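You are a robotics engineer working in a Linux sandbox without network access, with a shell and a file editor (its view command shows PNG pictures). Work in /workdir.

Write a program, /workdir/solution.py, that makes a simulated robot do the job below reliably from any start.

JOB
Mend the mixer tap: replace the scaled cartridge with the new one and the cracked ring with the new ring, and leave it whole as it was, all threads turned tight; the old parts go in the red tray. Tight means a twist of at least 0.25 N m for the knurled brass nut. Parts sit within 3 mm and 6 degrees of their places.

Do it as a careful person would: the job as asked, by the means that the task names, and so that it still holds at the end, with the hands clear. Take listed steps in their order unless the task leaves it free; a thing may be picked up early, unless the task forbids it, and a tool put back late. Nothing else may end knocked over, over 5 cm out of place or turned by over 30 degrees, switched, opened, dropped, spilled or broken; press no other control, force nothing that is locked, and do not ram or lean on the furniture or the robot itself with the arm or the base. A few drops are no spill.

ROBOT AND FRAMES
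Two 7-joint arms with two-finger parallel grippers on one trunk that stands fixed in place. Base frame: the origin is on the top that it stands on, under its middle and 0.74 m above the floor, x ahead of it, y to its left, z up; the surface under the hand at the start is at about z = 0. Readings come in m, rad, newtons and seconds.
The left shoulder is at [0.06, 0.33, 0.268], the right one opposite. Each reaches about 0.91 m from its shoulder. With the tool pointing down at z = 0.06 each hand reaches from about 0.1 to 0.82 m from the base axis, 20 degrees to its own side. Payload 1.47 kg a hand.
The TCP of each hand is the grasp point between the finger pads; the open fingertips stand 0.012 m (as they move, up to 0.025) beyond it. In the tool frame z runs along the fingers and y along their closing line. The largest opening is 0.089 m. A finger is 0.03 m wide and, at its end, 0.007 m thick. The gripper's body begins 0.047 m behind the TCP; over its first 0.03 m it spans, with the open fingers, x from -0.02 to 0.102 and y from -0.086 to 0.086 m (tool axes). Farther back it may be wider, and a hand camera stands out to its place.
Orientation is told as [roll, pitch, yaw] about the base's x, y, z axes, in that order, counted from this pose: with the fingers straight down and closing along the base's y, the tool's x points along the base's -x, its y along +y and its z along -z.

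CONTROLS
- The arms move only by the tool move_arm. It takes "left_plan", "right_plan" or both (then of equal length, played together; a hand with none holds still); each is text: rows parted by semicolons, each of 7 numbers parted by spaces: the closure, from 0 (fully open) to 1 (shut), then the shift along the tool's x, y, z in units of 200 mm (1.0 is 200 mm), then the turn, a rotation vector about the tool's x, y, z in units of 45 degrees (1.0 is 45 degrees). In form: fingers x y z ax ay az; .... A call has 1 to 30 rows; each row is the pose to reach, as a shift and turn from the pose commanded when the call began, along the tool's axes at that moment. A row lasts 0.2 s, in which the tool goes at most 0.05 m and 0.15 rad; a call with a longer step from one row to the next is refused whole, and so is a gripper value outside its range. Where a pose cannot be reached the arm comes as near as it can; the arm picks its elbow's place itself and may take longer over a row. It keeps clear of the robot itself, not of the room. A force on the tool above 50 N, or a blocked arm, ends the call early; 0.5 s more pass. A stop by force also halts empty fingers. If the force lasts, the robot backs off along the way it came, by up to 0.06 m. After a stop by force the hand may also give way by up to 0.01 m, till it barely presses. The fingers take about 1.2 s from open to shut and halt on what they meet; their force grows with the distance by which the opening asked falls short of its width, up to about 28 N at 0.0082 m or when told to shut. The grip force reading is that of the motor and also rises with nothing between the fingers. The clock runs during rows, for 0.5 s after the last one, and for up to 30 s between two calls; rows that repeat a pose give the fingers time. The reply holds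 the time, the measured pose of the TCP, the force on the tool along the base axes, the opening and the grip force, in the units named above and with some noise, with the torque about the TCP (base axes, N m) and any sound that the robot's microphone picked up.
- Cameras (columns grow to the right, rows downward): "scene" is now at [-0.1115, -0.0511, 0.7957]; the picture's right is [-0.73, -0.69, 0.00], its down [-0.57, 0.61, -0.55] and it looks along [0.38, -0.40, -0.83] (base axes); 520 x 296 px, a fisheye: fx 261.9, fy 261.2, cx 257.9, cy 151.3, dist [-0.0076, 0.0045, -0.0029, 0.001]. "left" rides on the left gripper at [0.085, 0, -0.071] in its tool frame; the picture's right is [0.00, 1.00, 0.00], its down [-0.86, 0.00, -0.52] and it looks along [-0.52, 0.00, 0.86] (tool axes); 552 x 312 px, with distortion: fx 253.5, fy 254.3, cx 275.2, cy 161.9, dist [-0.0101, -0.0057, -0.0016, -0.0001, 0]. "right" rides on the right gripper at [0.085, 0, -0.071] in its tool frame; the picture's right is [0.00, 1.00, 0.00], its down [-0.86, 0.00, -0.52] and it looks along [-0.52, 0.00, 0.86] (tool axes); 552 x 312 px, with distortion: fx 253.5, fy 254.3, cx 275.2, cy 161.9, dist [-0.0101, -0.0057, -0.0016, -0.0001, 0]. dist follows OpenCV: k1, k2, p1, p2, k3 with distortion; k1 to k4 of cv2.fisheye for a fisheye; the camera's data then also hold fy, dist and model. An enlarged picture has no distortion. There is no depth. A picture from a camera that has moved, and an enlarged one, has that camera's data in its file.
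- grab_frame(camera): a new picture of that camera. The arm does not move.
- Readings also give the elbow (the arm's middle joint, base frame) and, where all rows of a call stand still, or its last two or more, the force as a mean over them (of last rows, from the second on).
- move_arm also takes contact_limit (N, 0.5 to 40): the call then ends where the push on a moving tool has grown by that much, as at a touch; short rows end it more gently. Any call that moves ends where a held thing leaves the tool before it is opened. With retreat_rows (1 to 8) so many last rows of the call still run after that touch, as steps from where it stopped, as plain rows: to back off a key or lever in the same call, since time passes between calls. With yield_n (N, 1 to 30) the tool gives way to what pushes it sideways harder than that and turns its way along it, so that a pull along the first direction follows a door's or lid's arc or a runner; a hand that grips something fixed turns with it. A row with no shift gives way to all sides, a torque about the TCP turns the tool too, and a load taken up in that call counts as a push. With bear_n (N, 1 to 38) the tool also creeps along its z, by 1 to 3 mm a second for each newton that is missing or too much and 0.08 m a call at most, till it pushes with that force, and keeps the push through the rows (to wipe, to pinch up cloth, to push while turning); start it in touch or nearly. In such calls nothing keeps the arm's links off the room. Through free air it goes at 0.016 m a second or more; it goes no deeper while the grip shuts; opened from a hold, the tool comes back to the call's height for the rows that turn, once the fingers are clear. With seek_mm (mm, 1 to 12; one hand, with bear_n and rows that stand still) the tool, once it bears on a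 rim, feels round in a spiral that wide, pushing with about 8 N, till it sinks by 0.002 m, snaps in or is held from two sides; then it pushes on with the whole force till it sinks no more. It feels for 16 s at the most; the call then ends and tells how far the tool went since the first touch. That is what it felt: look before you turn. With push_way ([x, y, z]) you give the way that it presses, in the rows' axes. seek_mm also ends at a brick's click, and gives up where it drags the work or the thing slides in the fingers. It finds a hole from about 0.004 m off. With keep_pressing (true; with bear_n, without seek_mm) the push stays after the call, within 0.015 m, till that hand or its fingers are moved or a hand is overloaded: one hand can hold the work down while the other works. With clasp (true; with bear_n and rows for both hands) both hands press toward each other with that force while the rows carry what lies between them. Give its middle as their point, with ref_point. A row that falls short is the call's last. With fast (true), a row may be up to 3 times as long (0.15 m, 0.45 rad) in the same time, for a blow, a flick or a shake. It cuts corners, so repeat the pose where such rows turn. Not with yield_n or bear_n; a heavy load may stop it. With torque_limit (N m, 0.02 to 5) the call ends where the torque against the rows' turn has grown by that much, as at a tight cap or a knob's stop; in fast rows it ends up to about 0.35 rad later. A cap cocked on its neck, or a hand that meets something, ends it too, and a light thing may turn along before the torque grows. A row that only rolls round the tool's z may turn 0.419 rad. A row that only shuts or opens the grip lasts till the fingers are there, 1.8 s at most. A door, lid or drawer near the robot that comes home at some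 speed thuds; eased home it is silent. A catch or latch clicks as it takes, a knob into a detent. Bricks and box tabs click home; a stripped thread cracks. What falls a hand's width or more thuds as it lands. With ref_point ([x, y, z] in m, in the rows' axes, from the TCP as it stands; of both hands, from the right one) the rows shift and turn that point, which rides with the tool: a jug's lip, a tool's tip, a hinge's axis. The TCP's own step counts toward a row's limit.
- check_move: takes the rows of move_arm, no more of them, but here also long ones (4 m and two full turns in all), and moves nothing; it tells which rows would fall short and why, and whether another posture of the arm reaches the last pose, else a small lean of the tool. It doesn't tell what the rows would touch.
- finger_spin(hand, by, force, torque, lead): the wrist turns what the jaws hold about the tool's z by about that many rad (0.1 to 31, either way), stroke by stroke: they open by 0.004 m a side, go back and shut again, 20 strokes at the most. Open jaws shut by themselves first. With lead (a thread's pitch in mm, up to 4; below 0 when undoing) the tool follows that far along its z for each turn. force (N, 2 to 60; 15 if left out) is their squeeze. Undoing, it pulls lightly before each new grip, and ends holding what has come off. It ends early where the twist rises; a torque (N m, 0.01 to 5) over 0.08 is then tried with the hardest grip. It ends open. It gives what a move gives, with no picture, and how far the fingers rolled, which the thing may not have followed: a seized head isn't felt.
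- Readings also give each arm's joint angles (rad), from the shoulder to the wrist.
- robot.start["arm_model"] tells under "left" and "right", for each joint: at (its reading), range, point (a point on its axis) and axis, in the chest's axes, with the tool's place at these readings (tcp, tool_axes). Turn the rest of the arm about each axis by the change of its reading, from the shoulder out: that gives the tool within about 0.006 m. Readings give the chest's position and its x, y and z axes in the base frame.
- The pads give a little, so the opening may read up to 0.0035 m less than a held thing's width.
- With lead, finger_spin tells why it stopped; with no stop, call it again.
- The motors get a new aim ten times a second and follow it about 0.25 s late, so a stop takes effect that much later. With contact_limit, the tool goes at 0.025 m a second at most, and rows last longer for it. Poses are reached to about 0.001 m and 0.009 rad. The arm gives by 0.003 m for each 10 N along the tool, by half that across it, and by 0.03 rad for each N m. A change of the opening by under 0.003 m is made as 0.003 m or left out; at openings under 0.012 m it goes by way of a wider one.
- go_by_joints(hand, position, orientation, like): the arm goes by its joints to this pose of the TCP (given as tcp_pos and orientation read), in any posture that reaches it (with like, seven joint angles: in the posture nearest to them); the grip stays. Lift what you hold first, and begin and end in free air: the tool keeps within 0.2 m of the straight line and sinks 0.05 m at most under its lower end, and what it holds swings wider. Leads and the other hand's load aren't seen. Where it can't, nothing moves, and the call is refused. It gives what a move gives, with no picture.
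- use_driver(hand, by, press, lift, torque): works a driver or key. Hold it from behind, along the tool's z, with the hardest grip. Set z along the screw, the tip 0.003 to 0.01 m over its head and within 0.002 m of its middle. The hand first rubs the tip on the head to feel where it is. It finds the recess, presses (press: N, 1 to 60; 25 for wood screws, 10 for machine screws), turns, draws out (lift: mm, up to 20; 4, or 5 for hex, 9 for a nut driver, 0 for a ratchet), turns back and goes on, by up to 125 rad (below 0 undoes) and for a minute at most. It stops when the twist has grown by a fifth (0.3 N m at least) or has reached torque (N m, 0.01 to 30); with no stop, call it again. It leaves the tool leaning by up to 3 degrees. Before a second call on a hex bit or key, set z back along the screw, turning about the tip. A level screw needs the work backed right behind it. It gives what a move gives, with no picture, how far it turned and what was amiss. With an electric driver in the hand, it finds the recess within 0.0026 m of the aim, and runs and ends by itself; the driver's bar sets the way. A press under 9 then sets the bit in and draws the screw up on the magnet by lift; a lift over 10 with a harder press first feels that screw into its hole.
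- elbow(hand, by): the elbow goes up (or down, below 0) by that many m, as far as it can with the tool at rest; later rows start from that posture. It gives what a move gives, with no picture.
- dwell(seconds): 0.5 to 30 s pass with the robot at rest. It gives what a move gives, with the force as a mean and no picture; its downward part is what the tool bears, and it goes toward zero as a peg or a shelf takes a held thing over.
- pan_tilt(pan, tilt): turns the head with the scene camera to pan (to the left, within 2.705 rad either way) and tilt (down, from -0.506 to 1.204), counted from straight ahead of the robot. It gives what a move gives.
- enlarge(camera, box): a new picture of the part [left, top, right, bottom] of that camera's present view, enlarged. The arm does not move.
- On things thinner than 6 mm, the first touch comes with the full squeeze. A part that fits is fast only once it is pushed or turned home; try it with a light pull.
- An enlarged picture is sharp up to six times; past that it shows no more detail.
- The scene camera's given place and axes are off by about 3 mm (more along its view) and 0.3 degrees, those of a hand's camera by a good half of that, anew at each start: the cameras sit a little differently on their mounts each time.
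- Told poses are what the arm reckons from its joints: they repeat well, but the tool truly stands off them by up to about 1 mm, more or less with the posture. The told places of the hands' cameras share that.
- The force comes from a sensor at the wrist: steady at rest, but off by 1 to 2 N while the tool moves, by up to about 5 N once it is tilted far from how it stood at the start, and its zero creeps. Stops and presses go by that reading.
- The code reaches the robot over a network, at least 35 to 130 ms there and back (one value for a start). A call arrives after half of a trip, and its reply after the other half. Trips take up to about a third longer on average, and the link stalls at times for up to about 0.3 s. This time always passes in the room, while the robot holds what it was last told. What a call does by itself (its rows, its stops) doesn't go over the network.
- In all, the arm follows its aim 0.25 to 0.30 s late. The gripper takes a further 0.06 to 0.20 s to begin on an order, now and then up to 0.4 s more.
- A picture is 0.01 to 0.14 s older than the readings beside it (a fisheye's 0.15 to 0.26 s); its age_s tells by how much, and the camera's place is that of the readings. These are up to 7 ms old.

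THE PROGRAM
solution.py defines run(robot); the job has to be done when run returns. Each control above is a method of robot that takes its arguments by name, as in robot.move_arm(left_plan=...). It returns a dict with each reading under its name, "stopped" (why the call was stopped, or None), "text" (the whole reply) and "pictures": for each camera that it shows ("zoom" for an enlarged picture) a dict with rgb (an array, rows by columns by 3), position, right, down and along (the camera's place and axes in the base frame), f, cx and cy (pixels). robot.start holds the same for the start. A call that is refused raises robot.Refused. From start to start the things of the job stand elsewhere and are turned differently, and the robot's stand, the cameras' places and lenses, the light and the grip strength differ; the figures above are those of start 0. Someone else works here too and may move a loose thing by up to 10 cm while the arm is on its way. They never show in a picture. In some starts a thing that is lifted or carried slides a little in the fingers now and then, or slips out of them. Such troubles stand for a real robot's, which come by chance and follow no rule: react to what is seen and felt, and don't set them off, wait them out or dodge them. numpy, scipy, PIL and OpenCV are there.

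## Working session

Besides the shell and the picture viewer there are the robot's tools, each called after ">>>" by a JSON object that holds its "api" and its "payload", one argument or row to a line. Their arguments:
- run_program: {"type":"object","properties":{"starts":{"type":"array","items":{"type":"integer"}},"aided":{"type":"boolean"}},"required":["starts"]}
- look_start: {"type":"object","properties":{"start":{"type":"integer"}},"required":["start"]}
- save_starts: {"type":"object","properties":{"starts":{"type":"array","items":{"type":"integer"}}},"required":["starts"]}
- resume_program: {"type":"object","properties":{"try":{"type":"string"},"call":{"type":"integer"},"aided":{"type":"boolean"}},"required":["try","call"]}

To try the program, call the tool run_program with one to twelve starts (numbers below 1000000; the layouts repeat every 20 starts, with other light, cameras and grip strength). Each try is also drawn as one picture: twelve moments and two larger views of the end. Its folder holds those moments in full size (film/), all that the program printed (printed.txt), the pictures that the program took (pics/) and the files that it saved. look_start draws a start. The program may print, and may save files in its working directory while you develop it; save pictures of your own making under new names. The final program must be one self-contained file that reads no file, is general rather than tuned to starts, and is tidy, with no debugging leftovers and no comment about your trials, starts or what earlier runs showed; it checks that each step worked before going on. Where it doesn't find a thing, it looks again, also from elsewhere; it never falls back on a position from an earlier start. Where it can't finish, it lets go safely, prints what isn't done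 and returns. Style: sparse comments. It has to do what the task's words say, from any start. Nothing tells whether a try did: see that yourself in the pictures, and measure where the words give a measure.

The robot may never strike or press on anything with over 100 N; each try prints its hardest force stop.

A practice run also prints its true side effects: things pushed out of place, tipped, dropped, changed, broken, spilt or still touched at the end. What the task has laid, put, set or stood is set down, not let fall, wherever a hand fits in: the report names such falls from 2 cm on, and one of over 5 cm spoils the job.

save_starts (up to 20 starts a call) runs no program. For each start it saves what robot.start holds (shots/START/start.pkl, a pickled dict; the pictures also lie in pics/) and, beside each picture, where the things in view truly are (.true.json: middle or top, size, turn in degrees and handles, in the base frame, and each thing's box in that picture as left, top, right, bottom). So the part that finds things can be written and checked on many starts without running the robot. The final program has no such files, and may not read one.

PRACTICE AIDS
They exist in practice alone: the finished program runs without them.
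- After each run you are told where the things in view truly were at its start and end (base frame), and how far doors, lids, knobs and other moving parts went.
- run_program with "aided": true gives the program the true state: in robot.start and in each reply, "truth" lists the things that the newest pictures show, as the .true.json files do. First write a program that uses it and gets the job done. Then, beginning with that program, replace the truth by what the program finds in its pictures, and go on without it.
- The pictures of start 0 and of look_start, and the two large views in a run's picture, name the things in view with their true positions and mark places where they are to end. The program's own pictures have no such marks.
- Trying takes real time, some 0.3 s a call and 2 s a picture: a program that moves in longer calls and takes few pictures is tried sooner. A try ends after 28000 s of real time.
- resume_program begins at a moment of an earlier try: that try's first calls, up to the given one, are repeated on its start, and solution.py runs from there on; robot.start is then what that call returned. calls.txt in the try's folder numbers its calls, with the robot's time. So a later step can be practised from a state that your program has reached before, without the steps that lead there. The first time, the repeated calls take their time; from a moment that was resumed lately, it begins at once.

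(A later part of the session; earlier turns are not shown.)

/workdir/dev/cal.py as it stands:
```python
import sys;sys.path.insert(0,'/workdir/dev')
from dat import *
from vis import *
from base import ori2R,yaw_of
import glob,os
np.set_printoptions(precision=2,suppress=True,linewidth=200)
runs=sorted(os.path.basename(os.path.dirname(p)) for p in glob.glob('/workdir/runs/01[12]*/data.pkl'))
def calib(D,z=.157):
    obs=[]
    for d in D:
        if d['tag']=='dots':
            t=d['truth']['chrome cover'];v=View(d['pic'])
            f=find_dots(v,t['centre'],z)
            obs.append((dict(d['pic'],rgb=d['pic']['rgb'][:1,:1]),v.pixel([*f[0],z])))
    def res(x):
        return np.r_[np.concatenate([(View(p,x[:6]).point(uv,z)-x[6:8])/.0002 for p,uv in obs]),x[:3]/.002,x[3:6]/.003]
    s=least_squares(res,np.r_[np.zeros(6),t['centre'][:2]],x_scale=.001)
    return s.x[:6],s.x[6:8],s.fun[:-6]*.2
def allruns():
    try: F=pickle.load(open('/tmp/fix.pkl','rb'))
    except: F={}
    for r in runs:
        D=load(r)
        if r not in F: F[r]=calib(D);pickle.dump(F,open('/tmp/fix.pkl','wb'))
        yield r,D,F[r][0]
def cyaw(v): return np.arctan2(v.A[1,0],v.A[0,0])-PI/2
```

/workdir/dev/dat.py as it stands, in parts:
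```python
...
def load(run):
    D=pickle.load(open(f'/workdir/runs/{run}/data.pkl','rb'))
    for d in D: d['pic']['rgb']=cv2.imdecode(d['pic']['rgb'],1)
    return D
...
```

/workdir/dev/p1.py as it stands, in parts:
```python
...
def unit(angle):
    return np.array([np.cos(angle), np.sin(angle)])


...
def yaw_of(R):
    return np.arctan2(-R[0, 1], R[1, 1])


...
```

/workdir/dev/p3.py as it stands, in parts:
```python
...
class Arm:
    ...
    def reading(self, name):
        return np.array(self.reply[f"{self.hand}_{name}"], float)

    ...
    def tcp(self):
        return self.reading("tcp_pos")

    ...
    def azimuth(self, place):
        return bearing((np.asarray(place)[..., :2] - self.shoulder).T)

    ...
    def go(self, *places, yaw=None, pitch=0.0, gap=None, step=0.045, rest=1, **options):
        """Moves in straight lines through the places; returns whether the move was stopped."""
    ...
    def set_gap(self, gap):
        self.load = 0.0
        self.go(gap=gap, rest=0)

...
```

```bash
cd /workdir && dev/lg 019_start32 150 172 260; grep -h "unscrew.*finger_spin" runs/01[2-9]*/log.txt | grep -o "[0-9.]*\] \[[^F]*F \[[^g]*g.*" | sed 's/, /,/g; s/\[[-.0-9]*,[-.0-9]*,[-.0-9]*\] F/F/; s/stopped: it has come off its thread and is still held/OFF/; s/fingers rolled//' | cut -c1-150 | awk '{printf "%s %s %s %s | ", $1, $10, $12, $13; if ($13!="") printf "\n"}'
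```

```text
 fit cover (402.6 144.3 .0 y-88.0 s0.35) -> (402.2 144.2 .0 y-88.0 s0.32)
 fit cover (402.2 144.2 .0 y-88.0 s0.32) -> (402.9 144.8 -1.2 y-88.0 s0.49)
151 209.3 pick:cover l [.4029,.1436,.0321] y0.527 F [.0,-.3,.5] M [.05,-.01,.01] g .0532 27
152 210.8 sight_tap/travel l [.4022,.1441,.2004] y0.529 F [.3,-.1,.4] M [.02,.02,.0] g .0532 27
 TRUTH cover [.401,.143,.187] -88.0 0 [.168,.205]
 TESTDROP cover 0
153 214.0 sight_tap/travel l [.2717,.1617,.2004] y0.52 F [-.1,-.1,.5] M [.0,-.02,.0] g .0685 0
 TRUTH cover [.341,.093,.028] -100.0 28 [-.005,.062]
 RAISE Slipped it slipped out of the fingers sight_tap/travel
154 215.5 l [.2718,.1617,.2004] y0.52 F [.0,-.2,.6] M [.02,-.01,.0] g .0887 0
155 219.1 travel l [.2717,.1621,.2004] y2.471 F [.0,-.4,.2] M [.06,.0,.0] g .0887 0
156 220.4 travel l [.2716,.1619,.2357] y2.468 F [-.3,-.3,.4] M [.05,-.04,.0] g .0887 0
 LANDED cover table at[-6 29] z200 -> away 98 tilt 28 z [-.005,.062] rel[80 75]
159 222.2 pick:nut/sight_tap/travel l [.2448,.1472,.184] y2.361 F [-.1,-.1,.6] M [.0,-.03,.01] g .0887 0
 fit nut (245.4 147.2 98.0 y-72.6 s0.00) -> (245.8 146.9 98.0 y-72.6 s0.40)
161 223.7 pick/reach_round:nut/travel l [.2457,.1472,.1589] y2.356 F [.2,-.2,.4] M [.03,.03,.0] g .068 0
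162 226.4 pick/reach_round:nut l {'cl': 6} [.2461,.147,.1254] y2.356 F [.1,-.5,.3] M [.07,.01,.0] g .068 0
 fit nut (245.8 146.9 98.0 y-72.6 s0.40) -> (245.9 146.8 98.0 y-72.6 s0.35)
164 296.1 pick:nut/unscrew l finger_spin {'by': -30,'lead': -2,'force': 25} [.2457,.1468,.1303] y-.253 F [.3,.1,.2] M [-.02,.04,.0] g .068 0 fingers rolled: -16.232 strokes: 6
 TRUTH nut [.246,.147,.116] 136.0 0 [.103,.129]
 TRUTH cover [.341,.093,.029] -101.0 29 [-.005,.062]
165 359.4 pick:nut/unscrew l finger_spin {'by': -30,'lead': -2,'force': 25} [.2449,.1465,.1326] y-.242 F [-.1,-.4,.4] M [.06,-.03,.0] g .068 0 fingers rolled: -10.472 strokes: 6
 TRUTH nut [.245,.147,.117] -20.0 0 [.104,.13]
 TRUTH cover [.341,.094,.029] -102.0 30 [-.005,.063]
166 444.5 pick:nut/unscrew l finger_spin {'by': -30,'lead': -2,'force': 25} [.2434,.1452,.1341] y2.148 F [.2,.2,.9] M [-.03,.01,-.01] g .0685 0 fingers rolled: -5.55 strokes: 8
 TRUTH mixer tap body [.264,.088,.054] -70.0 0 [.0,.107]
 TRUTH nut [.243,.146,.117] 30.0 0 [.104,.13]
 TRUTH cover [.34,.094,.029] -100.0 30 [-.005,.063]
 TRUTH lever [.205,.132,.03] -73.0 0 [.016,.044]
 TRUTH scaled cartridge [.241,.146,.111] -70.0 0 [.078,.144]
 TRUTH cracked ring [.243,.146,.116] -70.0 0 [.112,.12]
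167 508.7 pick:nut/unscrew l finger_spin {'by': -30,'lead': -2,'force': 25} [.2357,.1437,.1408] y-.337 F [.2,.0,.7] M [.01,.02,-.01] g .0685 0 fingers rolled: -13.282 strokes: 6
 TRUTH mixer tap body [.27,.091,.054] -58.0 0 [.0,.107]
 TRUTH new ring [.175,.097,.004] -71.0 0 [.0,.008]
 TRUTH nut [.237,.143,.117] 42.0 0 [.104,.13]
 TRUTH cover [.347,.102,.03] -91.0 36 [-.006,.067]
 TRUTH lever [.204,.122,.03] -62.0 0 [.016,.044]
 TRUTH scaled cartridge [.236,.142,.111] -58.0 0 [.078,.144]
 TRUTH cracked ring [.238,.143,.116] -59.0 0 [.112,.12]
168 509.5 pick:nut l [.2357,.1437,.1408] y-.337 F [.2,.2,.7] M [-.02,.01,-.01] g .0685 0
 RAISE Miss the fingers did not get the nut pick:nut
fix left [ 1. -.2 -3.3 1.8 0. -.2]
fix right [0. 0. 0. 0. 0. 0.]
0.1308] -17.977 6  | 0.1368] -3.84 2 OFF | 
0.1321] -17.977 6  | 0.1379] -3.84 2 OFF | 
0.1311] -17.977 6  | 0.1381] -7.854 5 OFF | 
0.1304] -17.977 6  | 0.1359] -3.84 2 OFF | 
0.1326] -17.977 6  | 0.1386] -3.84 2 OFF | 
0.1315] -17.977 6  | 0.1373] -3.142 2 OFF | 
0.1307] -15.708 6  | 0.1366] -6.283 3 OFF | 
0.1323] -15.533 6  | 0.1395] -9.425 4 OFF | 
0.1365] -8.465 9 stopped: | 
0.1378] -2.705 6 stopped: | 
0.1445] -11.886 6  | 0.1518] -6.388 6 OFF | 
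0.1305] -13.614 5  | 0.1376] -9.599 4 OFF | 
0.1322] -13.456 6  | 0.1388] -9.425 4 OFF | 
0.1308] -15.708 6  | 0.1377] -6.283 3 OFF | 
0.1305] -16.057 6  | 0.1365] -6.301 5 OFF | 
0.1313] -17.104 6  | 0.1369] -3.316 2 OFF | 
0.1311] -14.661 6  | 0.1369] -6.283 3 OFF | 
0.1307] -14.312 6  | 0.1379] -9.599 4 OFF | 
0.1306] -15.184 6  | 0.1385] -10.472 6 OFF | 
0.1315] -16.581 6  | 0.137] -3.142 2 OFF | 
0.131] -16.93 6  | 0.138] -3.142 2 OFF | 
0.1314] -17.977 6  | 0.1389] -7.33 5 OFF | 
0.1317] -17.104 6  | 0.1376] -6.301 5 OFF | 
0.1304] -16.232 6  | 0.138] -6.283 3 OFF | 
0.1309] -14.137 6  | 0.1371] -6.283 3 OFF | 
0.1306] -15.533 6  | 0.1363] -6.283 3 OFF | 
0.1308] -16.755 6  | 0.1372] -6.283 3 OFF | 
0.1303] -16.232 6  | 0.1326] -10.472 6  | 0.1341] -5.55 8  | 0.1408] -13.282 6  | 0.1304] -13.788 5  | 0.1377] -9.442 6 OFF | 
0.1308] -14.486 6  | 0.138] -6.283 3 OFF | 
0.1317] -15.184 6  | 0.1386] -6.458 3 OFF | 
0.1298] -14.661 6  | 0.137] -6.283 3 OFF | 
0.1307] -16.232 6  | 0.1376] -7.33 5 OFF | 
0.1338] -8.151 8  | 0.1422] -8.046 6 OFF | 
0.1307] -15.359 6  | 0.1371] -6.283 3 OFF | 
```

```bash
cd /workdir && cat dev/t4.py; cat dev/shw.py | head -40; cat dev/cal2.py | head -40; sed -n 160,168p runs/019_start32/calls.txt | cut -c1-200; python3 - <<'E'
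import pickle
s=pickle.load(open('/workdir/shots/0/start.pkl','rb'))
print(s['arm_model']['left'] if 'left' in s['arm_model'] else s['arm_model'])
E
```

```text
def tweak(job,S):
    def work():
        job.survey();arm=job.arm=job.arms[0];job.withdraw(job.arms[1])
        print(S.start['arm_model']['left']['range'] if 'range' in S.start['arm_model']['left'] else str(S.start['arm_model']['left'])[:900])
        xy=np.array([0.33,0.42])
        for rel in (PI/2,PI,-PI/2+0.3):
            yaw=arm.azimuth(xy)+rel
            job.travel(xy,0.2,yaw,0.045)
            for p in (-50,-40,-30,-20,0,30,50,65,75,85) if rel==PI/2 else (-30,70,85):
                try:
                    arm.go([*xy,0.11],yaw=yaw,pitch=np.radians(p))
                    hit=arm.touch_down(0.005,4)
                    print(round(rel,1),p,hit,arm.tcp[2],arm.reading('joint angles'),arm.reading('elbow')[2],arm.reply['t'])
                    arm.go_to_height(0.11)
                except Miss as e: print(rel,p,e,arm.reply['text'][-300:])
            arm.go([*xy,0.2],yaw=yaw)
    job.work=work
import sys;sys.path.insert(0,'/workdir/dev')
from cal2 import *
def tile(d,w=420,h=300,ov=True):
    v=View(d['pic'],d['fix']);im=d['pic']['rgb'];k=min(w/im.shape[1],h/im.shape[0])
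    im=cv2.resize(im,None,fx=k,fy=k,interpolation=cv2.INTER_AREA if k<1 else cv2.INTER_LINEAR)
    for j,(n,p,y,s) in enumerate(d.get('fits',[]) if ov else []):
        M=globals()[n](1000*(v.place-p)@about_z(y))
        for u in ((v.pixel(M[:,:3]@about_z(y).T+p)+.5)*k-.5)[::2]:
            if 0<=u[0]<im.shape[1]-1 and 0<=u[1]<im.shape[0]-1: im[int(round(u[1])),int(round(u[0]))]=[(255,0,0),(0,255,0),(255,255,0)][j%3]
    return im
if __name__=='__main__':
    ims=[];L=[]
    for a in sys.argv[1:]:
        r,sel=a.split(':',1);D=load(r)
        for i,d in enumerate(D):
            if (str(i) in sel.split(',') or (not sel[0].isdigit() and all(x in d['tag'] for x in sel.split('+')))): ims.append(tile(d));L.append('%s %d %s %s'%(r[-8:],i,d['tag'][-22:],' '.join('%.2f'%f[3] for f in d.get('fits',[]))))
    mont(ims[:12],3,labels=L);print(len(ims))
import sys;sys.path.insert(0,'/workdir/dev')
from cal import allruns,load,mont,ori2R,runs
exec(open('/workdir/dev/p1.py').read()+open('/workdir/dev/p2.py').read())
np.set_printoptions(precision=2,suppress=True,linewidth=220)
def draw(v,f,q):
    M=f(1000*(v.place-q.place)@about_z(q.yaw));im=v.picture['rgb'].copy()
    for u in v.pixel(M[:,:3]@about_z(q.yaw).T+q.place): cv2.circle(im,(int(round(u[0])),int(round(u[1]))),1,(0,255,0),-1)
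    return im
160 215.5 s move_arm
161 219.1 s move_arm
162 220.4 s move_arm
163 220.6 s grab_frame
164 220.7 s enlarge
165 222.2 s move_arm
166 222.4 s enlarge
167 223.7 s move_arm
168 226.4 s move_arm
{'at': [0.61366, 0.02042, 0.18937, 1.53449, -0.00384, 1.58616, -2.33804], 'range': [[-3.05433, 3.05433], [-2.02458, 2.05949], [-3.05433, 3.05433], [-0.05236, 3.15905], [-3.05433, 3.05433], [-1.65806, 3.10669], [-3.05433, 3.05433]], 'point': [[0.06, 0.33, 0.0], [0.06, 0.33, 0.0], [0.0649, 0.3265, 0.293], [0.1014, 0.2888, 0.2919], [0.3386, 0.0436, 0.3749], [0.3386, 0.0436, 0.3749], [0.3915, -0.0112, 0.278]], 'axis': [[0.0, 0.0, -1.0], [0.5758, 0.8176, 0.0], [-0.0167, 0.0118, -0.9998], [0.7193, 0.6946, -0.0039], [-0.6946, 0.7192, -0.0161], [0.7193, 0.6947, 0.0], [-0.0006, 0.0006, 1.0]], 'slides': [False, False, False, False, False, False, False], 'tcp': [0.3915, -0.0113, 0.1282], 'tool_axes': [[-1.0, -0.0007, -0.0005], [-0.0007, 1.0, -0.0006], [0.0006, -0.0006, -1.0]]}
```

```bash
cd /workdir && grep -n finger_spin runs/019_start32/calls.txt; cat > dev/x.py <<'E'
class X:
    def __init__(s,robot,hand):
        st=dict(robot.start);st['pictures']={h:robot.grab_frame(camera=h)['pictures'][h] for h in('left','right')}
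        class R:
            start=st
            def __getattr__(_,n): return getattr(robot,n)
        s.robot=R();s.arm=Arm(s.robot,hand);s.hand=hand
    def T(s,*names):
        t={x['name']:x for x in s.robot.grab_frame(camera=s.hand)['truth']}
        return ' '.join('%s %s y%.0f t%d z%.3f'%(n[:5],t[n]['centre'][:2],t[n]['yaw'],t[n]['tilt'],t[n]['foot_top_z'][0]) for n in names if n in t)
    def say(s,tag,truth=True):
        a=s.arm;print(tag,a.tcp,'y%.0f'%np.degrees(yaw_of(a.axes)),'F',a.reading('contact_force'),'Mz',a.twist,'g',a.gap,s.T('knurled brass nut','mixer tap body') if truth else '',a.reply['stopped'] or '')
E
cat > dev/x1.py <<'E'
def run(robot):
    x=X(robot,'left');arm=x.arm;x.say('start')
    c=arm.tcp[:2]
    def stroke(n,pull,tag,every=2):
        arm.set_gap(0.068)
        yaw=arm.azimuth(c)+0.5
        arm.go([*c,0.131],yaw=yaw,rest=2);arm.set_gap(0);x.say(tag+' closed')
        for k in range(n):
            arm.go(arm.place+[0,0,0.00013+pull*(k==0)],yaw=arm.yaw+0.4,rest=0);x.say('%s %d'%(tag,k),k%every==0)
            if abs(arm.twist)>0.5: break
    stroke(12,0,'A')
    stroke(6,0,'B')
    stroke(6,0,'C')
    for k in range(6):
        arm.go(arm.place+[0,0,0.001],rest=0);x.say('pull',k%2)
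E
cat dev/p1.py dev/p2.py dev/p3.py dev/x.py dev/x1.py > solution.py
```

```text
170:170 296.1 s finger_spin
171:171 359.4 s finger_spin
172:172 444.5 s finger_spin
173:173 508.7 s finger_spin
```

>>> {"api": "resume_program", "payload": {
  "try": "runs/019_start32",
  "call": 170,
  "aided": true
}}

```text
start 32: the program ran to its end; ended at 370 s after 63 calls; force stops 0; side effects: mixer nut is still touched; picture: runs/021_start32/film.png
truly, at the start (base frame, m): mixer tap body middle [0.265, 0.087, 0.054], turned -73.0 degrees; new cartridge middle [0.351, 0.38, 0.037], turned -97.0 degrees; new ring middle [0.344, 0.311, 0.008], turned -97.0 degrees; chrome cover middle [0.246, 0.146, 0.113], turned -73.0 degrees; chrome lever middle [0.257, 0.113, 0.147], turned -73.0 degrees; scrap tray top [0.371, -0.178, 0.004], turned -70.0 degrees; red tray middle [0.371, -0.178, 0.013], turned -70.0 degrees; leaflet middle [0.57, 0.156, 0.133], turned -87.0 degrees; parts tray middle [0.348, 0.345, 0.006], turned -97.0 degrees
truly, at the end (base frame, m): mixer tap body middle [0.265, 0.087, 0.054], turned -73.0 degrees; new cartridge middle [0.281, 0.256, 0.015], turned 59.0 degrees; new ring middle [0.177, 0.098, 0.004], turned -71.0 degrees; knurled brass nut middle [0.246, 0.147, 0.123], turned -33.0 degrees; chrome cover middle [0.34, 0.094, 0.029], turned -103.0 degrees; chrome lever middle [0.208, 0.134, 0.03], turned -75.0 degrees; scaled cartridge middle [0.244, 0.146, 0.111], turned -73.0 degrees; cracked ring middle [0.246, 0.147, 0.116], turned -73.0 degrees; scrap tray top [0.371, -0.178, 0.004], turned -70.0 degrees; parts tray middle [0.348, 0.346, 0.006], turned -97.0 degrees; leaflet middle [0.57, 0.156, 0.133],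 turned -87.0 degrees; red tray middle [0.371, -0.178, 0.013], turned -70.0 degrees
] y-17 t0 z0.104 mixer [0.265, 0.087] y-73 t0 z0.000 
A 9 [0.2462 0.1468 0.1317] y-147 F [-0.2 -0.1  0.7] Mz 0.01 g 0.0455  
A 10 [0.2459 0.1465 0.1317] y-124 F [-0.1 -0.5  0.7] Mz 0.0 g 0.0455 knurl [0.246, 0.146] y28 t0 z0.104 mixer [0.265, 0.087] y-73 t0 z0.000 
A 11 [0.2461 0.1467 0.1317] y-101 F [-0.2 -0.2  0.8] Mz -0.01 g 0.0455  
B closed [0.2456 0.147  0.1314] y-16 F [ 0.1 -0.2  0. ] Mz 0.0 g 0.046 knurl [0.246, 0.147] y51 t0 z0.104 mixer [0.265, 0.087] y-73 t0 z0.000 
B 0 [0.2456 0.1467 0.1313] y7 F [0.3 0.  0.4] Mz 0.0 g 0.046 knurl [0.246, 0.147] y74 t0 z0.104 mixer [0.265, 0.087] y-73 t0 z0.000 
B 1 [0.2453 0.1465 0.1316] y30 F [ 0.2 -0.2  0.7] Mz 0.0 g 0.046  
B 2 [0.2454 0.1464 0.1316] y53 F [ 0.4 -0.2  0.7] Mz 0.0 g 0.046 knurl [0.246, 0.147] y120 t0 z0.104 mixer [0.265, 0.087] y-73 t0 z0.000 
B 3 [0.2456 0.1467 0.1316] y76 F [ 0.9 -1.7  0.7] Mz -0.01 g 0.046  
B 4 [0.2458 0.1466 0.1316] y99 F [ 0.2 -0.8  0.7] Mz 0.01 g 0.046 knurl [0.246, 0.147] y166 t0 z0.104 mixer [0.265, 0.087] y-73 t0 z0.000 
B 5 [0.2459 0.1464 0.1316] y122 F [ 0.6 -0.6  0.6] Mz 0.0 g 0.046  
C closed [0.2449 0.1467 0.1312] y-16 F [ 0.  -0.2  0.8] Mz -0.01 g 0.046 knurl [0.246, 0.147] y-171 t0 z0.104 mixer [0.265, 0.087] y-73 t0 z0.000 
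C 0 [0.2453 0.1468 0.1312] y7 F [ 0.  -0.6  0.9] Mz -0.01 g 0.046 knurl [0.246, 0.147] y-148 t0 z0.104 mixer [0.265, 0.087] y-73 t0 z0.000 
C 1 [0.2451 0.1465 0.1312] y30 F [ 0.2 -0.5  0.6] Mz -0.01 g 0.046  
C 2 [0.2452 0.1465 0.1313] y53 F [ 0.2 -0.4  0.5] Mz -0.01 g 0.046 knurl [0.246, 0.147] y-102 t0 z0.104 mixer [0.265, 0.087] y-73 t0 z0.000 
C 3 [0.2454 0.1465 0.1315] y75 F [ 0.9 -0.5  0.6] Mz 0.0 g 0.046  
C 4 [0.2458 0.1465 0.1312] y99 F [ 0.6 -0.4  0.5] Mz 0.01 g 0.046 knurl [0.246, 0.147] y-56 t0 z0.104 mixer [0.265, 0.087] y-73 t0 z0.000 
C 5 [0.2459 0.1465 0.1315] y121 F [ 0.4 -0.7  0.4] Mz 0.01 g 0.046  
pull [0.2458 0.1467 0.1323] y121 F [ 0.2 -0.5  0.5] Mz 0.01 g 0.046  
pull [0.2456 0.1466 0.1333] y121 F [ 0.1  0.  -0.5] Mz 0.01 g 0.046 knurl [0.246, 0.147] y-33 t0 z0.106 mixer [0.265, 0.087] y-73 t0 z0.000 
pull [0.2459 0.1463 0.1344] y121 F [ 0.2  0.2 -0.3] Mz 0.01 g 0.046  
pull [0.2455 0.147  0.136 ] y121 F [ 0.1  0.3 -0.7] Mz 0.0 g 0.046 knurl [0.245, 0.147] y-33 t0 z0.108 mixer [0.265, 0.087] y-73 t0 z0.000 
pull [0.2457 0.1469 0.1368] y121 F [ 0.2 -0.1 -0.4] Mz 0.0 g 0.046  
pull [0.2457 0.1466 0.1376] y121 F [ 0.   0.2 -0.5] Mz -0.01 g 0.046 knurl [0.246, 0.147] y-33 t0 z0.110 mixer [0.265, 0.087] y-73 t0 z0.000
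```

```bash
cd /workdir && head -14 runs/021_start32/printed.txt | cut -c1-170; cat > dev/x1.py <<'E'
def run(robot):
    print(robot.start['text'][-200:])
    x=X(robot,'left');arm=x.arm;x.say('start')
    c=arm.tcp[:2]
    arm.set_gap(0.068)
    yaw=arm.azimuth(c)+2.5
    arm.go([*c,0.131],yaw=yaw,rest=2);arm.set_gap(0);x.say('closed')
    for k in range(5):
        arm.go(arm.place+[0,0,0.001],rest=0);x.say('pull',k%2==0)
    for k in range(5):
        arm.go(arm.place,yaw=arm.yaw+0.03,rest=0);x.say('undo',k%2==0)
    for k in range(10):
        arm.go(arm.place,yaw=arm.yaw-0.03,rest=0);x.say('do',k%3==0)
E
cat dev/p1.py dev/p2.py dev/p3.py dev/x.py dev/x1.py > solution.py
```

```text
start [0.2457 0.1467 0.1303] y-14 F [0.3 0.1 0.2] Mz 0.0 g 0.068 knurl [0.246, 0.147] y136 t0 z0.103 mixer [0.265, 0.087] y-73 t0 z0.000 
A closed [0.2459 0.1468 0.1309] y-16 F [ 0.2 -0.1  0.6] Mz 0.01 g 0.0455 knurl [0.246, 0.147] y136 t0 z0.103 mixer [0.265, 0.087] y-73 t0 z0.000 
A 0 [0.2459 0.1468 0.131 ] y7 F [ 0.  -0.4  0.6] Mz 0.0 g 0.0455 knurl [0.246, 0.147] y159 t0 z0.103 mixer [0.265, 0.087] y-73 t0 z0.000 
A 1 [0.2459 0.1468 0.1311] y30 F [-0.2 -0.2  0.6] Mz -0.02 g 0.0455  
A 2 [0.2459 0.1468 0.1312] y53 F [-0.4  0.1  0.8] Mz -0.04 g 0.0455 knurl [0.246, 0.147] y-155 t0 z0.103 mixer [0.265, 0.087] y-73 t0 z0.000 
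A 3 [0.2459 0.1468 0.1314] y76 F [0.5 0.1 0.4] Mz -0.02 g 0.0455  
A 4 [0.2459 0.1468 0.1315] y99 F [-0.1 -0.1  0.5] Mz -0.01 g 0.0455 knurl [0.246, 0.147] y-109 t0 z0.103 mixer [0.265, 0.087] y-73 t0 z0.000 
A 5 [0.2459 0.1467 0.1316] y121 F [0.4 0.  0.1] Mz 0.0 g 0.0455  
A 6 [0.2459 0.1466 0.1317] y145 F [0.1 0.2 0.3] Mz 0.0 g 0.0455 knurl [0.246, 0.147] y-63 t0 z0.104 mixer [0.265, 0.087] y-73 t0 z0.000 
A 7 [0.2459 0.1465 0.1317] y167 F [-0.6 -0.4  0.5] Mz 0.0 g 0.0455  
A 8 [0.2461 0.1465 0.1317] y-170 F [ 0.2 -0.3  0.5] Mz 0.0 g 0.0455 knurl [0.246, 0.146] y-17 t0 z0.104 mixer [0.265, 0.087] y-73 t0 z0.000 
A 9 [0.2462 0.1468 0.1317] y-147 F [-0.2 -0.1  0.7] Mz 0.01 g 0.0455  
A 10 [0.2459 0.1465 0.1317] y-124 F [-0.1 -0.5  0.7] Mz 0.0 g 0.0455 knurl [0.246, 0.146] y28 t0 z0.104 mixer [0.265, 0.087] y-73 t0 z0.000 
A 11 [0.2461 0.1467 0.1317] y-101 F [-0.2 -0.2  0.8] Mz -0.01 g 0.0455  
```

>>> {"api": "resume_program", "payload": {
  "try": "runs/019_start32",
  "call": 172,
  "aided": true
}}

```text
start 32: the program ran to its end; ended at 471 s after 37 calls; force stops 0; side effects: mixer nut is still touched; picture: runs/022_start32/film.png
truly, at the start (base frame, m): mixer tap body middle [0.265, 0.087, 0.054], turned -73.0 degrees; new cartridge middle [0.351, 0.38, 0.037], turned -97.0 degrees; new ring middle [0.344, 0.311, 0.008], turned -97.0 degrees; chrome cover middle [0.246, 0.146, 0.113], turned -73.0 degrees; chrome lever middle [0.257, 0.113, 0.147], turned -73.0 degrees; scrap tray top [0.371, -0.178, 0.004], turned -70.0 degrees; red tray middle [0.371, -0.178, 0.013], turned -70.0 degrees; leaflet middle [0.57, 0.156, 0.133], turned -87.0 degrees; parts tray middle [0.348, 0.345, 0.006], turned -97.0 degrees
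truly, at the end (base frame, m): mixer tap body middle [0.264, 0.088, 0.054], turned -70.0 degrees; new cartridge middle [0.281, 0.256, 0.015], turned 59.0 degrees; new ring middle [0.177, 0.098, 0.004], turned -71.0 degrees; knurled brass nut middle [0.243, 0.147, 0.121], turned 21.0 degrees; chrome cover middle [0.34, 0.094, 0.029], turned -100.0 degrees; chrome lever middle [0.205, 0.132, 0.03], turned -73.0 degrees; scaled cartridge middle [0.241, 0.146, 0.111], turned -70.0 degrees; cracked ring middle [0.243, 0.146, 0.116], turned -70.0 degrees; scrap tray top [0.371, -0.178, 0.004], turned -70.0 degrees; parts tray middle [0.348, 0.346, 0.006], turned -97.0 degrees; leaflet middle [0.57, 0.156, 0.133], turned -87.0 degrees; red tray middle [0.371, -0.178, 0.013], turned -70.0 degrees

chest position: [-0.0002, -0.0, 0.2679]
chest axes: [[1.0, 0.0, 0.0], [0.0, 1.0, 0.0], [0.0, 0.0, 1.0]]
head pan, tilt: [0.059, 1.117]
fingers rolled: -5.55
strokes: 8
start [0.2433 0.1454 0.1342] y123 F [0.2 0.2 0.9] Mz -0.01 g 0.0685 knurl [0.243, 0.146] y30 t0 z0.104 mixer [0.264, 0.088] y-70 t0 z0.000 
closed [0.2431 0.1454 0.1306] y98 F [ 0.6 -0.1  0.9] Mz 0.0 g 0.046 knurl [0.243, 0.146] y30 t0 z0.104 mixer [0.264, 0.088] y-70 t0 z0.000 
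pull [0.2434 0.1452 0.1327] y98 F [0.3 0.5 0.5] Mz 0.0 g 0.046 knurl [0.243, 0.146] y30 t0 z0.106 mixer [0.264, 0.088] y-70 t0 z0.000 
pull [0.2432 0.1454 0.1334] y98 F [ 0.3  0.1 -0.5] Mz 0.0 g 0.046  
pull [0.2431 0.1451 0.1339] y98 F [ 0.2 -0.1 -0.2] Mz 0.0 g 0.046 knurl [0.243, 0.146] y30 t0 z0.107 mixer [0.264, 0.088] y-70 t0 z0.000 
pull [0.2428 0.146  0.1343] y98 F [ 0.2  0.5 -0.2] Mz -0.01 g 0.046  
pull [0.243  0.1457 0.1353] y98 F [ 0.4  0.2 -0.1] Mz -0.01 g 0.046 knurl [0.243, 0.146] y30 t0 z0.108 mixer [0.264, 0.088] y-70 t0 z0.000 
undo [0.2427 0.146  0.1356] y100 F [ 0.1  0.  -0.5] Mz 0.0 g 0.046 knurl [0.243, 0.147] y32 t1 z0.108 mixer [0.264, 0.088] y-70 t0 z0.000 
undo [0.2427 0.1459 0.1352] y101 F [ 0.2  0.2 -0.1] Mz 0.0 g 0.046  
undo [0.2426 0.1461 0.1355] y103 F [ 0.1  0.2 -0.2] Mz -0.01 g 0.046 knurl [0.242, 0.147] y35 t1 z0.108 mixer [0.264, 0.088] y-70 t0 z0.000 
undo [0.2425 0.1462 0.1357] y105 F [ 0.1  0.2 -0.2] Mz 0.0 g 0.046  
undo [0.2423 0.1463 0.1352] y107 F [ 0.3  0.2 -0.3] Mz 0.0 g 0.046 knurl [0.242, 0.147] y38 t0 z0.108 mixer [0.264, 0.088] y-70 t0 z0.000 
do [0.2433 0.1464 0.1359] y105 F [ 0.1 -0.2 -0.2] Mz 0.0 g 0.046 knurl [0.243, 0.147] y37 t0 z0.109 mixer [0.264, 0.088] y-70 t0 z0.000 
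do [0.2432 0.1465 0.1354] y103 F [ 0.6 -0.2 -0.3] Mz 0.0 g 0.046  
do [0.243  0.1457 0.1358] y101 F [ 0.3 -0.1  0. ] Mz -0.01 g 0.046  
do [0.2429 0.1456 0.1354] y100 F [ 0.2  0.1 -0.3] Mz -0.01 g 0.046 knurl [0.243, 0.146] y32 t0 z0.108 mixer [0.264, 0.088] y-70 t0 z0.000 
do [0.243  0.1456 0.135 ] y98 F [ 0.4  0.1 -0.3] Mz 0.0 g 0.046  
do [0.2431 0.1458 0.1355] y96 F [ 0.3 -0.2 -0.5] Mz 0.0 g 0.046  
do [0.243  0.146  0.1357] y95 F [0.1 0.3 0. ] Mz 0.0 g 0.046 knurl [0.243, 0.147] y26 t1 z0.108 mixer [0.264, 0.088] y-70 t0 z0.000 
do [0.243  0.1459 0.1354] y93 F [ 0.2  0.  -0.1] Mz 0.01 g 0.046  
do [0.2427 0.1461 0.1348] y91 F [ 0.1 -0.2 -0.1] Mz 0.0 g 0.046  
do [0.2433 0.1461 0.1358] y89 F [0.1 0.2 0. ] Mz 0.0 g 0.046 knurl [0.243, 0.147] y21 t0 z0.108 mixer [0.264, 0.088] y-70 t0 z0.000
```

```bash
cd /workdir && python3 - <<'E'
import sys;sys.path.insert(0,'/workdir/dev')
from cal2 import *
import glob
seen={}
for r in sorted(glob.glob('/workdir/runs/01[1-9]_*')):
    n=int(r.split('start')[1])%20
    if n in seen: continue
    try: D=load(r.split('/')[-1])
    except Exception: continue
    T=D[12]['truth'] if len(D)>12 else {}
    if 'leaflet' not in T or 'mixer tap body' not in T: continue
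    tb=T['mixer tap body'];ax=np.array(tb['centre'][:2])-.06*unit(np.radians(tb['yaw']));L=T['leaflet']
    back=unit(np.radians(L['yaw']+90));rel=ax-L['centre'][:2]
    seen[n]=1;print(n,ax,tb['yaw'],'leaflet',L['centre'],L['yaw'],'tap behind mid %.3f along %.3f'%(rel@back,rel@unit(np.radians(L['yaw']))),L.get('size') if n==0 else '')
E
```

```text
0 [ 0.24 -0.31] -100.0 leaflet [0.468, -0.294, 0.133] -86.0 tap behind mid -0.225 along 0.002 [0.42, 0.193, 0.265]
2 [0.44 0.11] -126.0 leaflet [0.632, -0.025, 0.133] -89.0 tap behind mid -0.189 along -0.142 
3 [ 0.28 -0.21] -133.0 leaflet [0.536, -0.15, 0.133] -89.0 tap behind mid -0.258 along 0.057 
5 [0.24 0.06] -74.0 leaflet [0.572, -0.102, 0.133] -86.0 tap behind mid -0.316 along -0.189 
10 [ 0.36 -0.28] -138.0 leaflet [0.565, -0.298, 0.133] -87.0 tap behind mid -0.199 along -0.026 
11 [ 0.28 -0.21] -128.0 leaflet [0.529, -0.17, 0.133] -89.0 tap behind mid -0.251 along 0.033 
12 [0.25 0.14] -73.0 leaflet [0.57, 0.155, 0.133] -87.0 tap behind mid -0.323 along -0.006 
13 [0.38 0.05] -140.0 leaflet [0.588, 0.079, 0.133] -87.0 tap behind mid -0.204 along 0.018 
14 [ 0.37 -0.33] -127.0 leaflet [0.587, -0.374, 0.133] -91.0 tap behind mid -0.218 along -0.038 
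15 [0.31 0.03] -95.0 leaflet [0.525, -0.092, 0.133] -91.0 tap behind mid -0.213 along -0.115 
16 [ 0.29 -0.25] -99.0 leaflet [0.489, -0.208, 0.133] -94.0 tap behind mid -0.192 along 0.060 
4 [ 0.26 -0.14] -116.0 leaflet [0.473, -0.22, 0.133] -85.0 tap behind mid -0.209 along -0.101 
6 [ 0.26 -0.12] -94.0 leaflet [0.459, -0.196, 0.133] -87.0 tap behind mid -0.196 along -0.082 
7 [ 0.31 -0.24] -100.0 leaflet [0.56, -0.166, 0.133] -99.0 tap behind mid -0.235 along 0.112 
8 [0.35 0.1 ] -56.0 leaflet [0.641, -0.03, 0.133] -92.0 tap behind mid -0.293 along -0.116 
9 [0.31 0.04] -142.0 leaflet [0.567, 0.07, 0.133] -86.0 tap behind mid -0.255 along 0.008 
1 [0.2  0.11] -74.0 leaflet [0.514, 0.026, 0.133] -82.0 tap behind mid -0.296 along -0.129 
17 [0.27 0.15] -48.0 leaflet [0.568, 0.084, 0.133] -97.0 tap behind mid -0.305 along -0.031 
18 [0.22 0.02] -109.0 leaflet [0.536, -0.145, 0.133] -97.0 tap behind mid -0.334 along -0.129 
19 [0.37 0.06] -81.0 leaflet [0.588, -0.07, 0.133] -88.0 tap behind mid -0.218 along -0.133 
```

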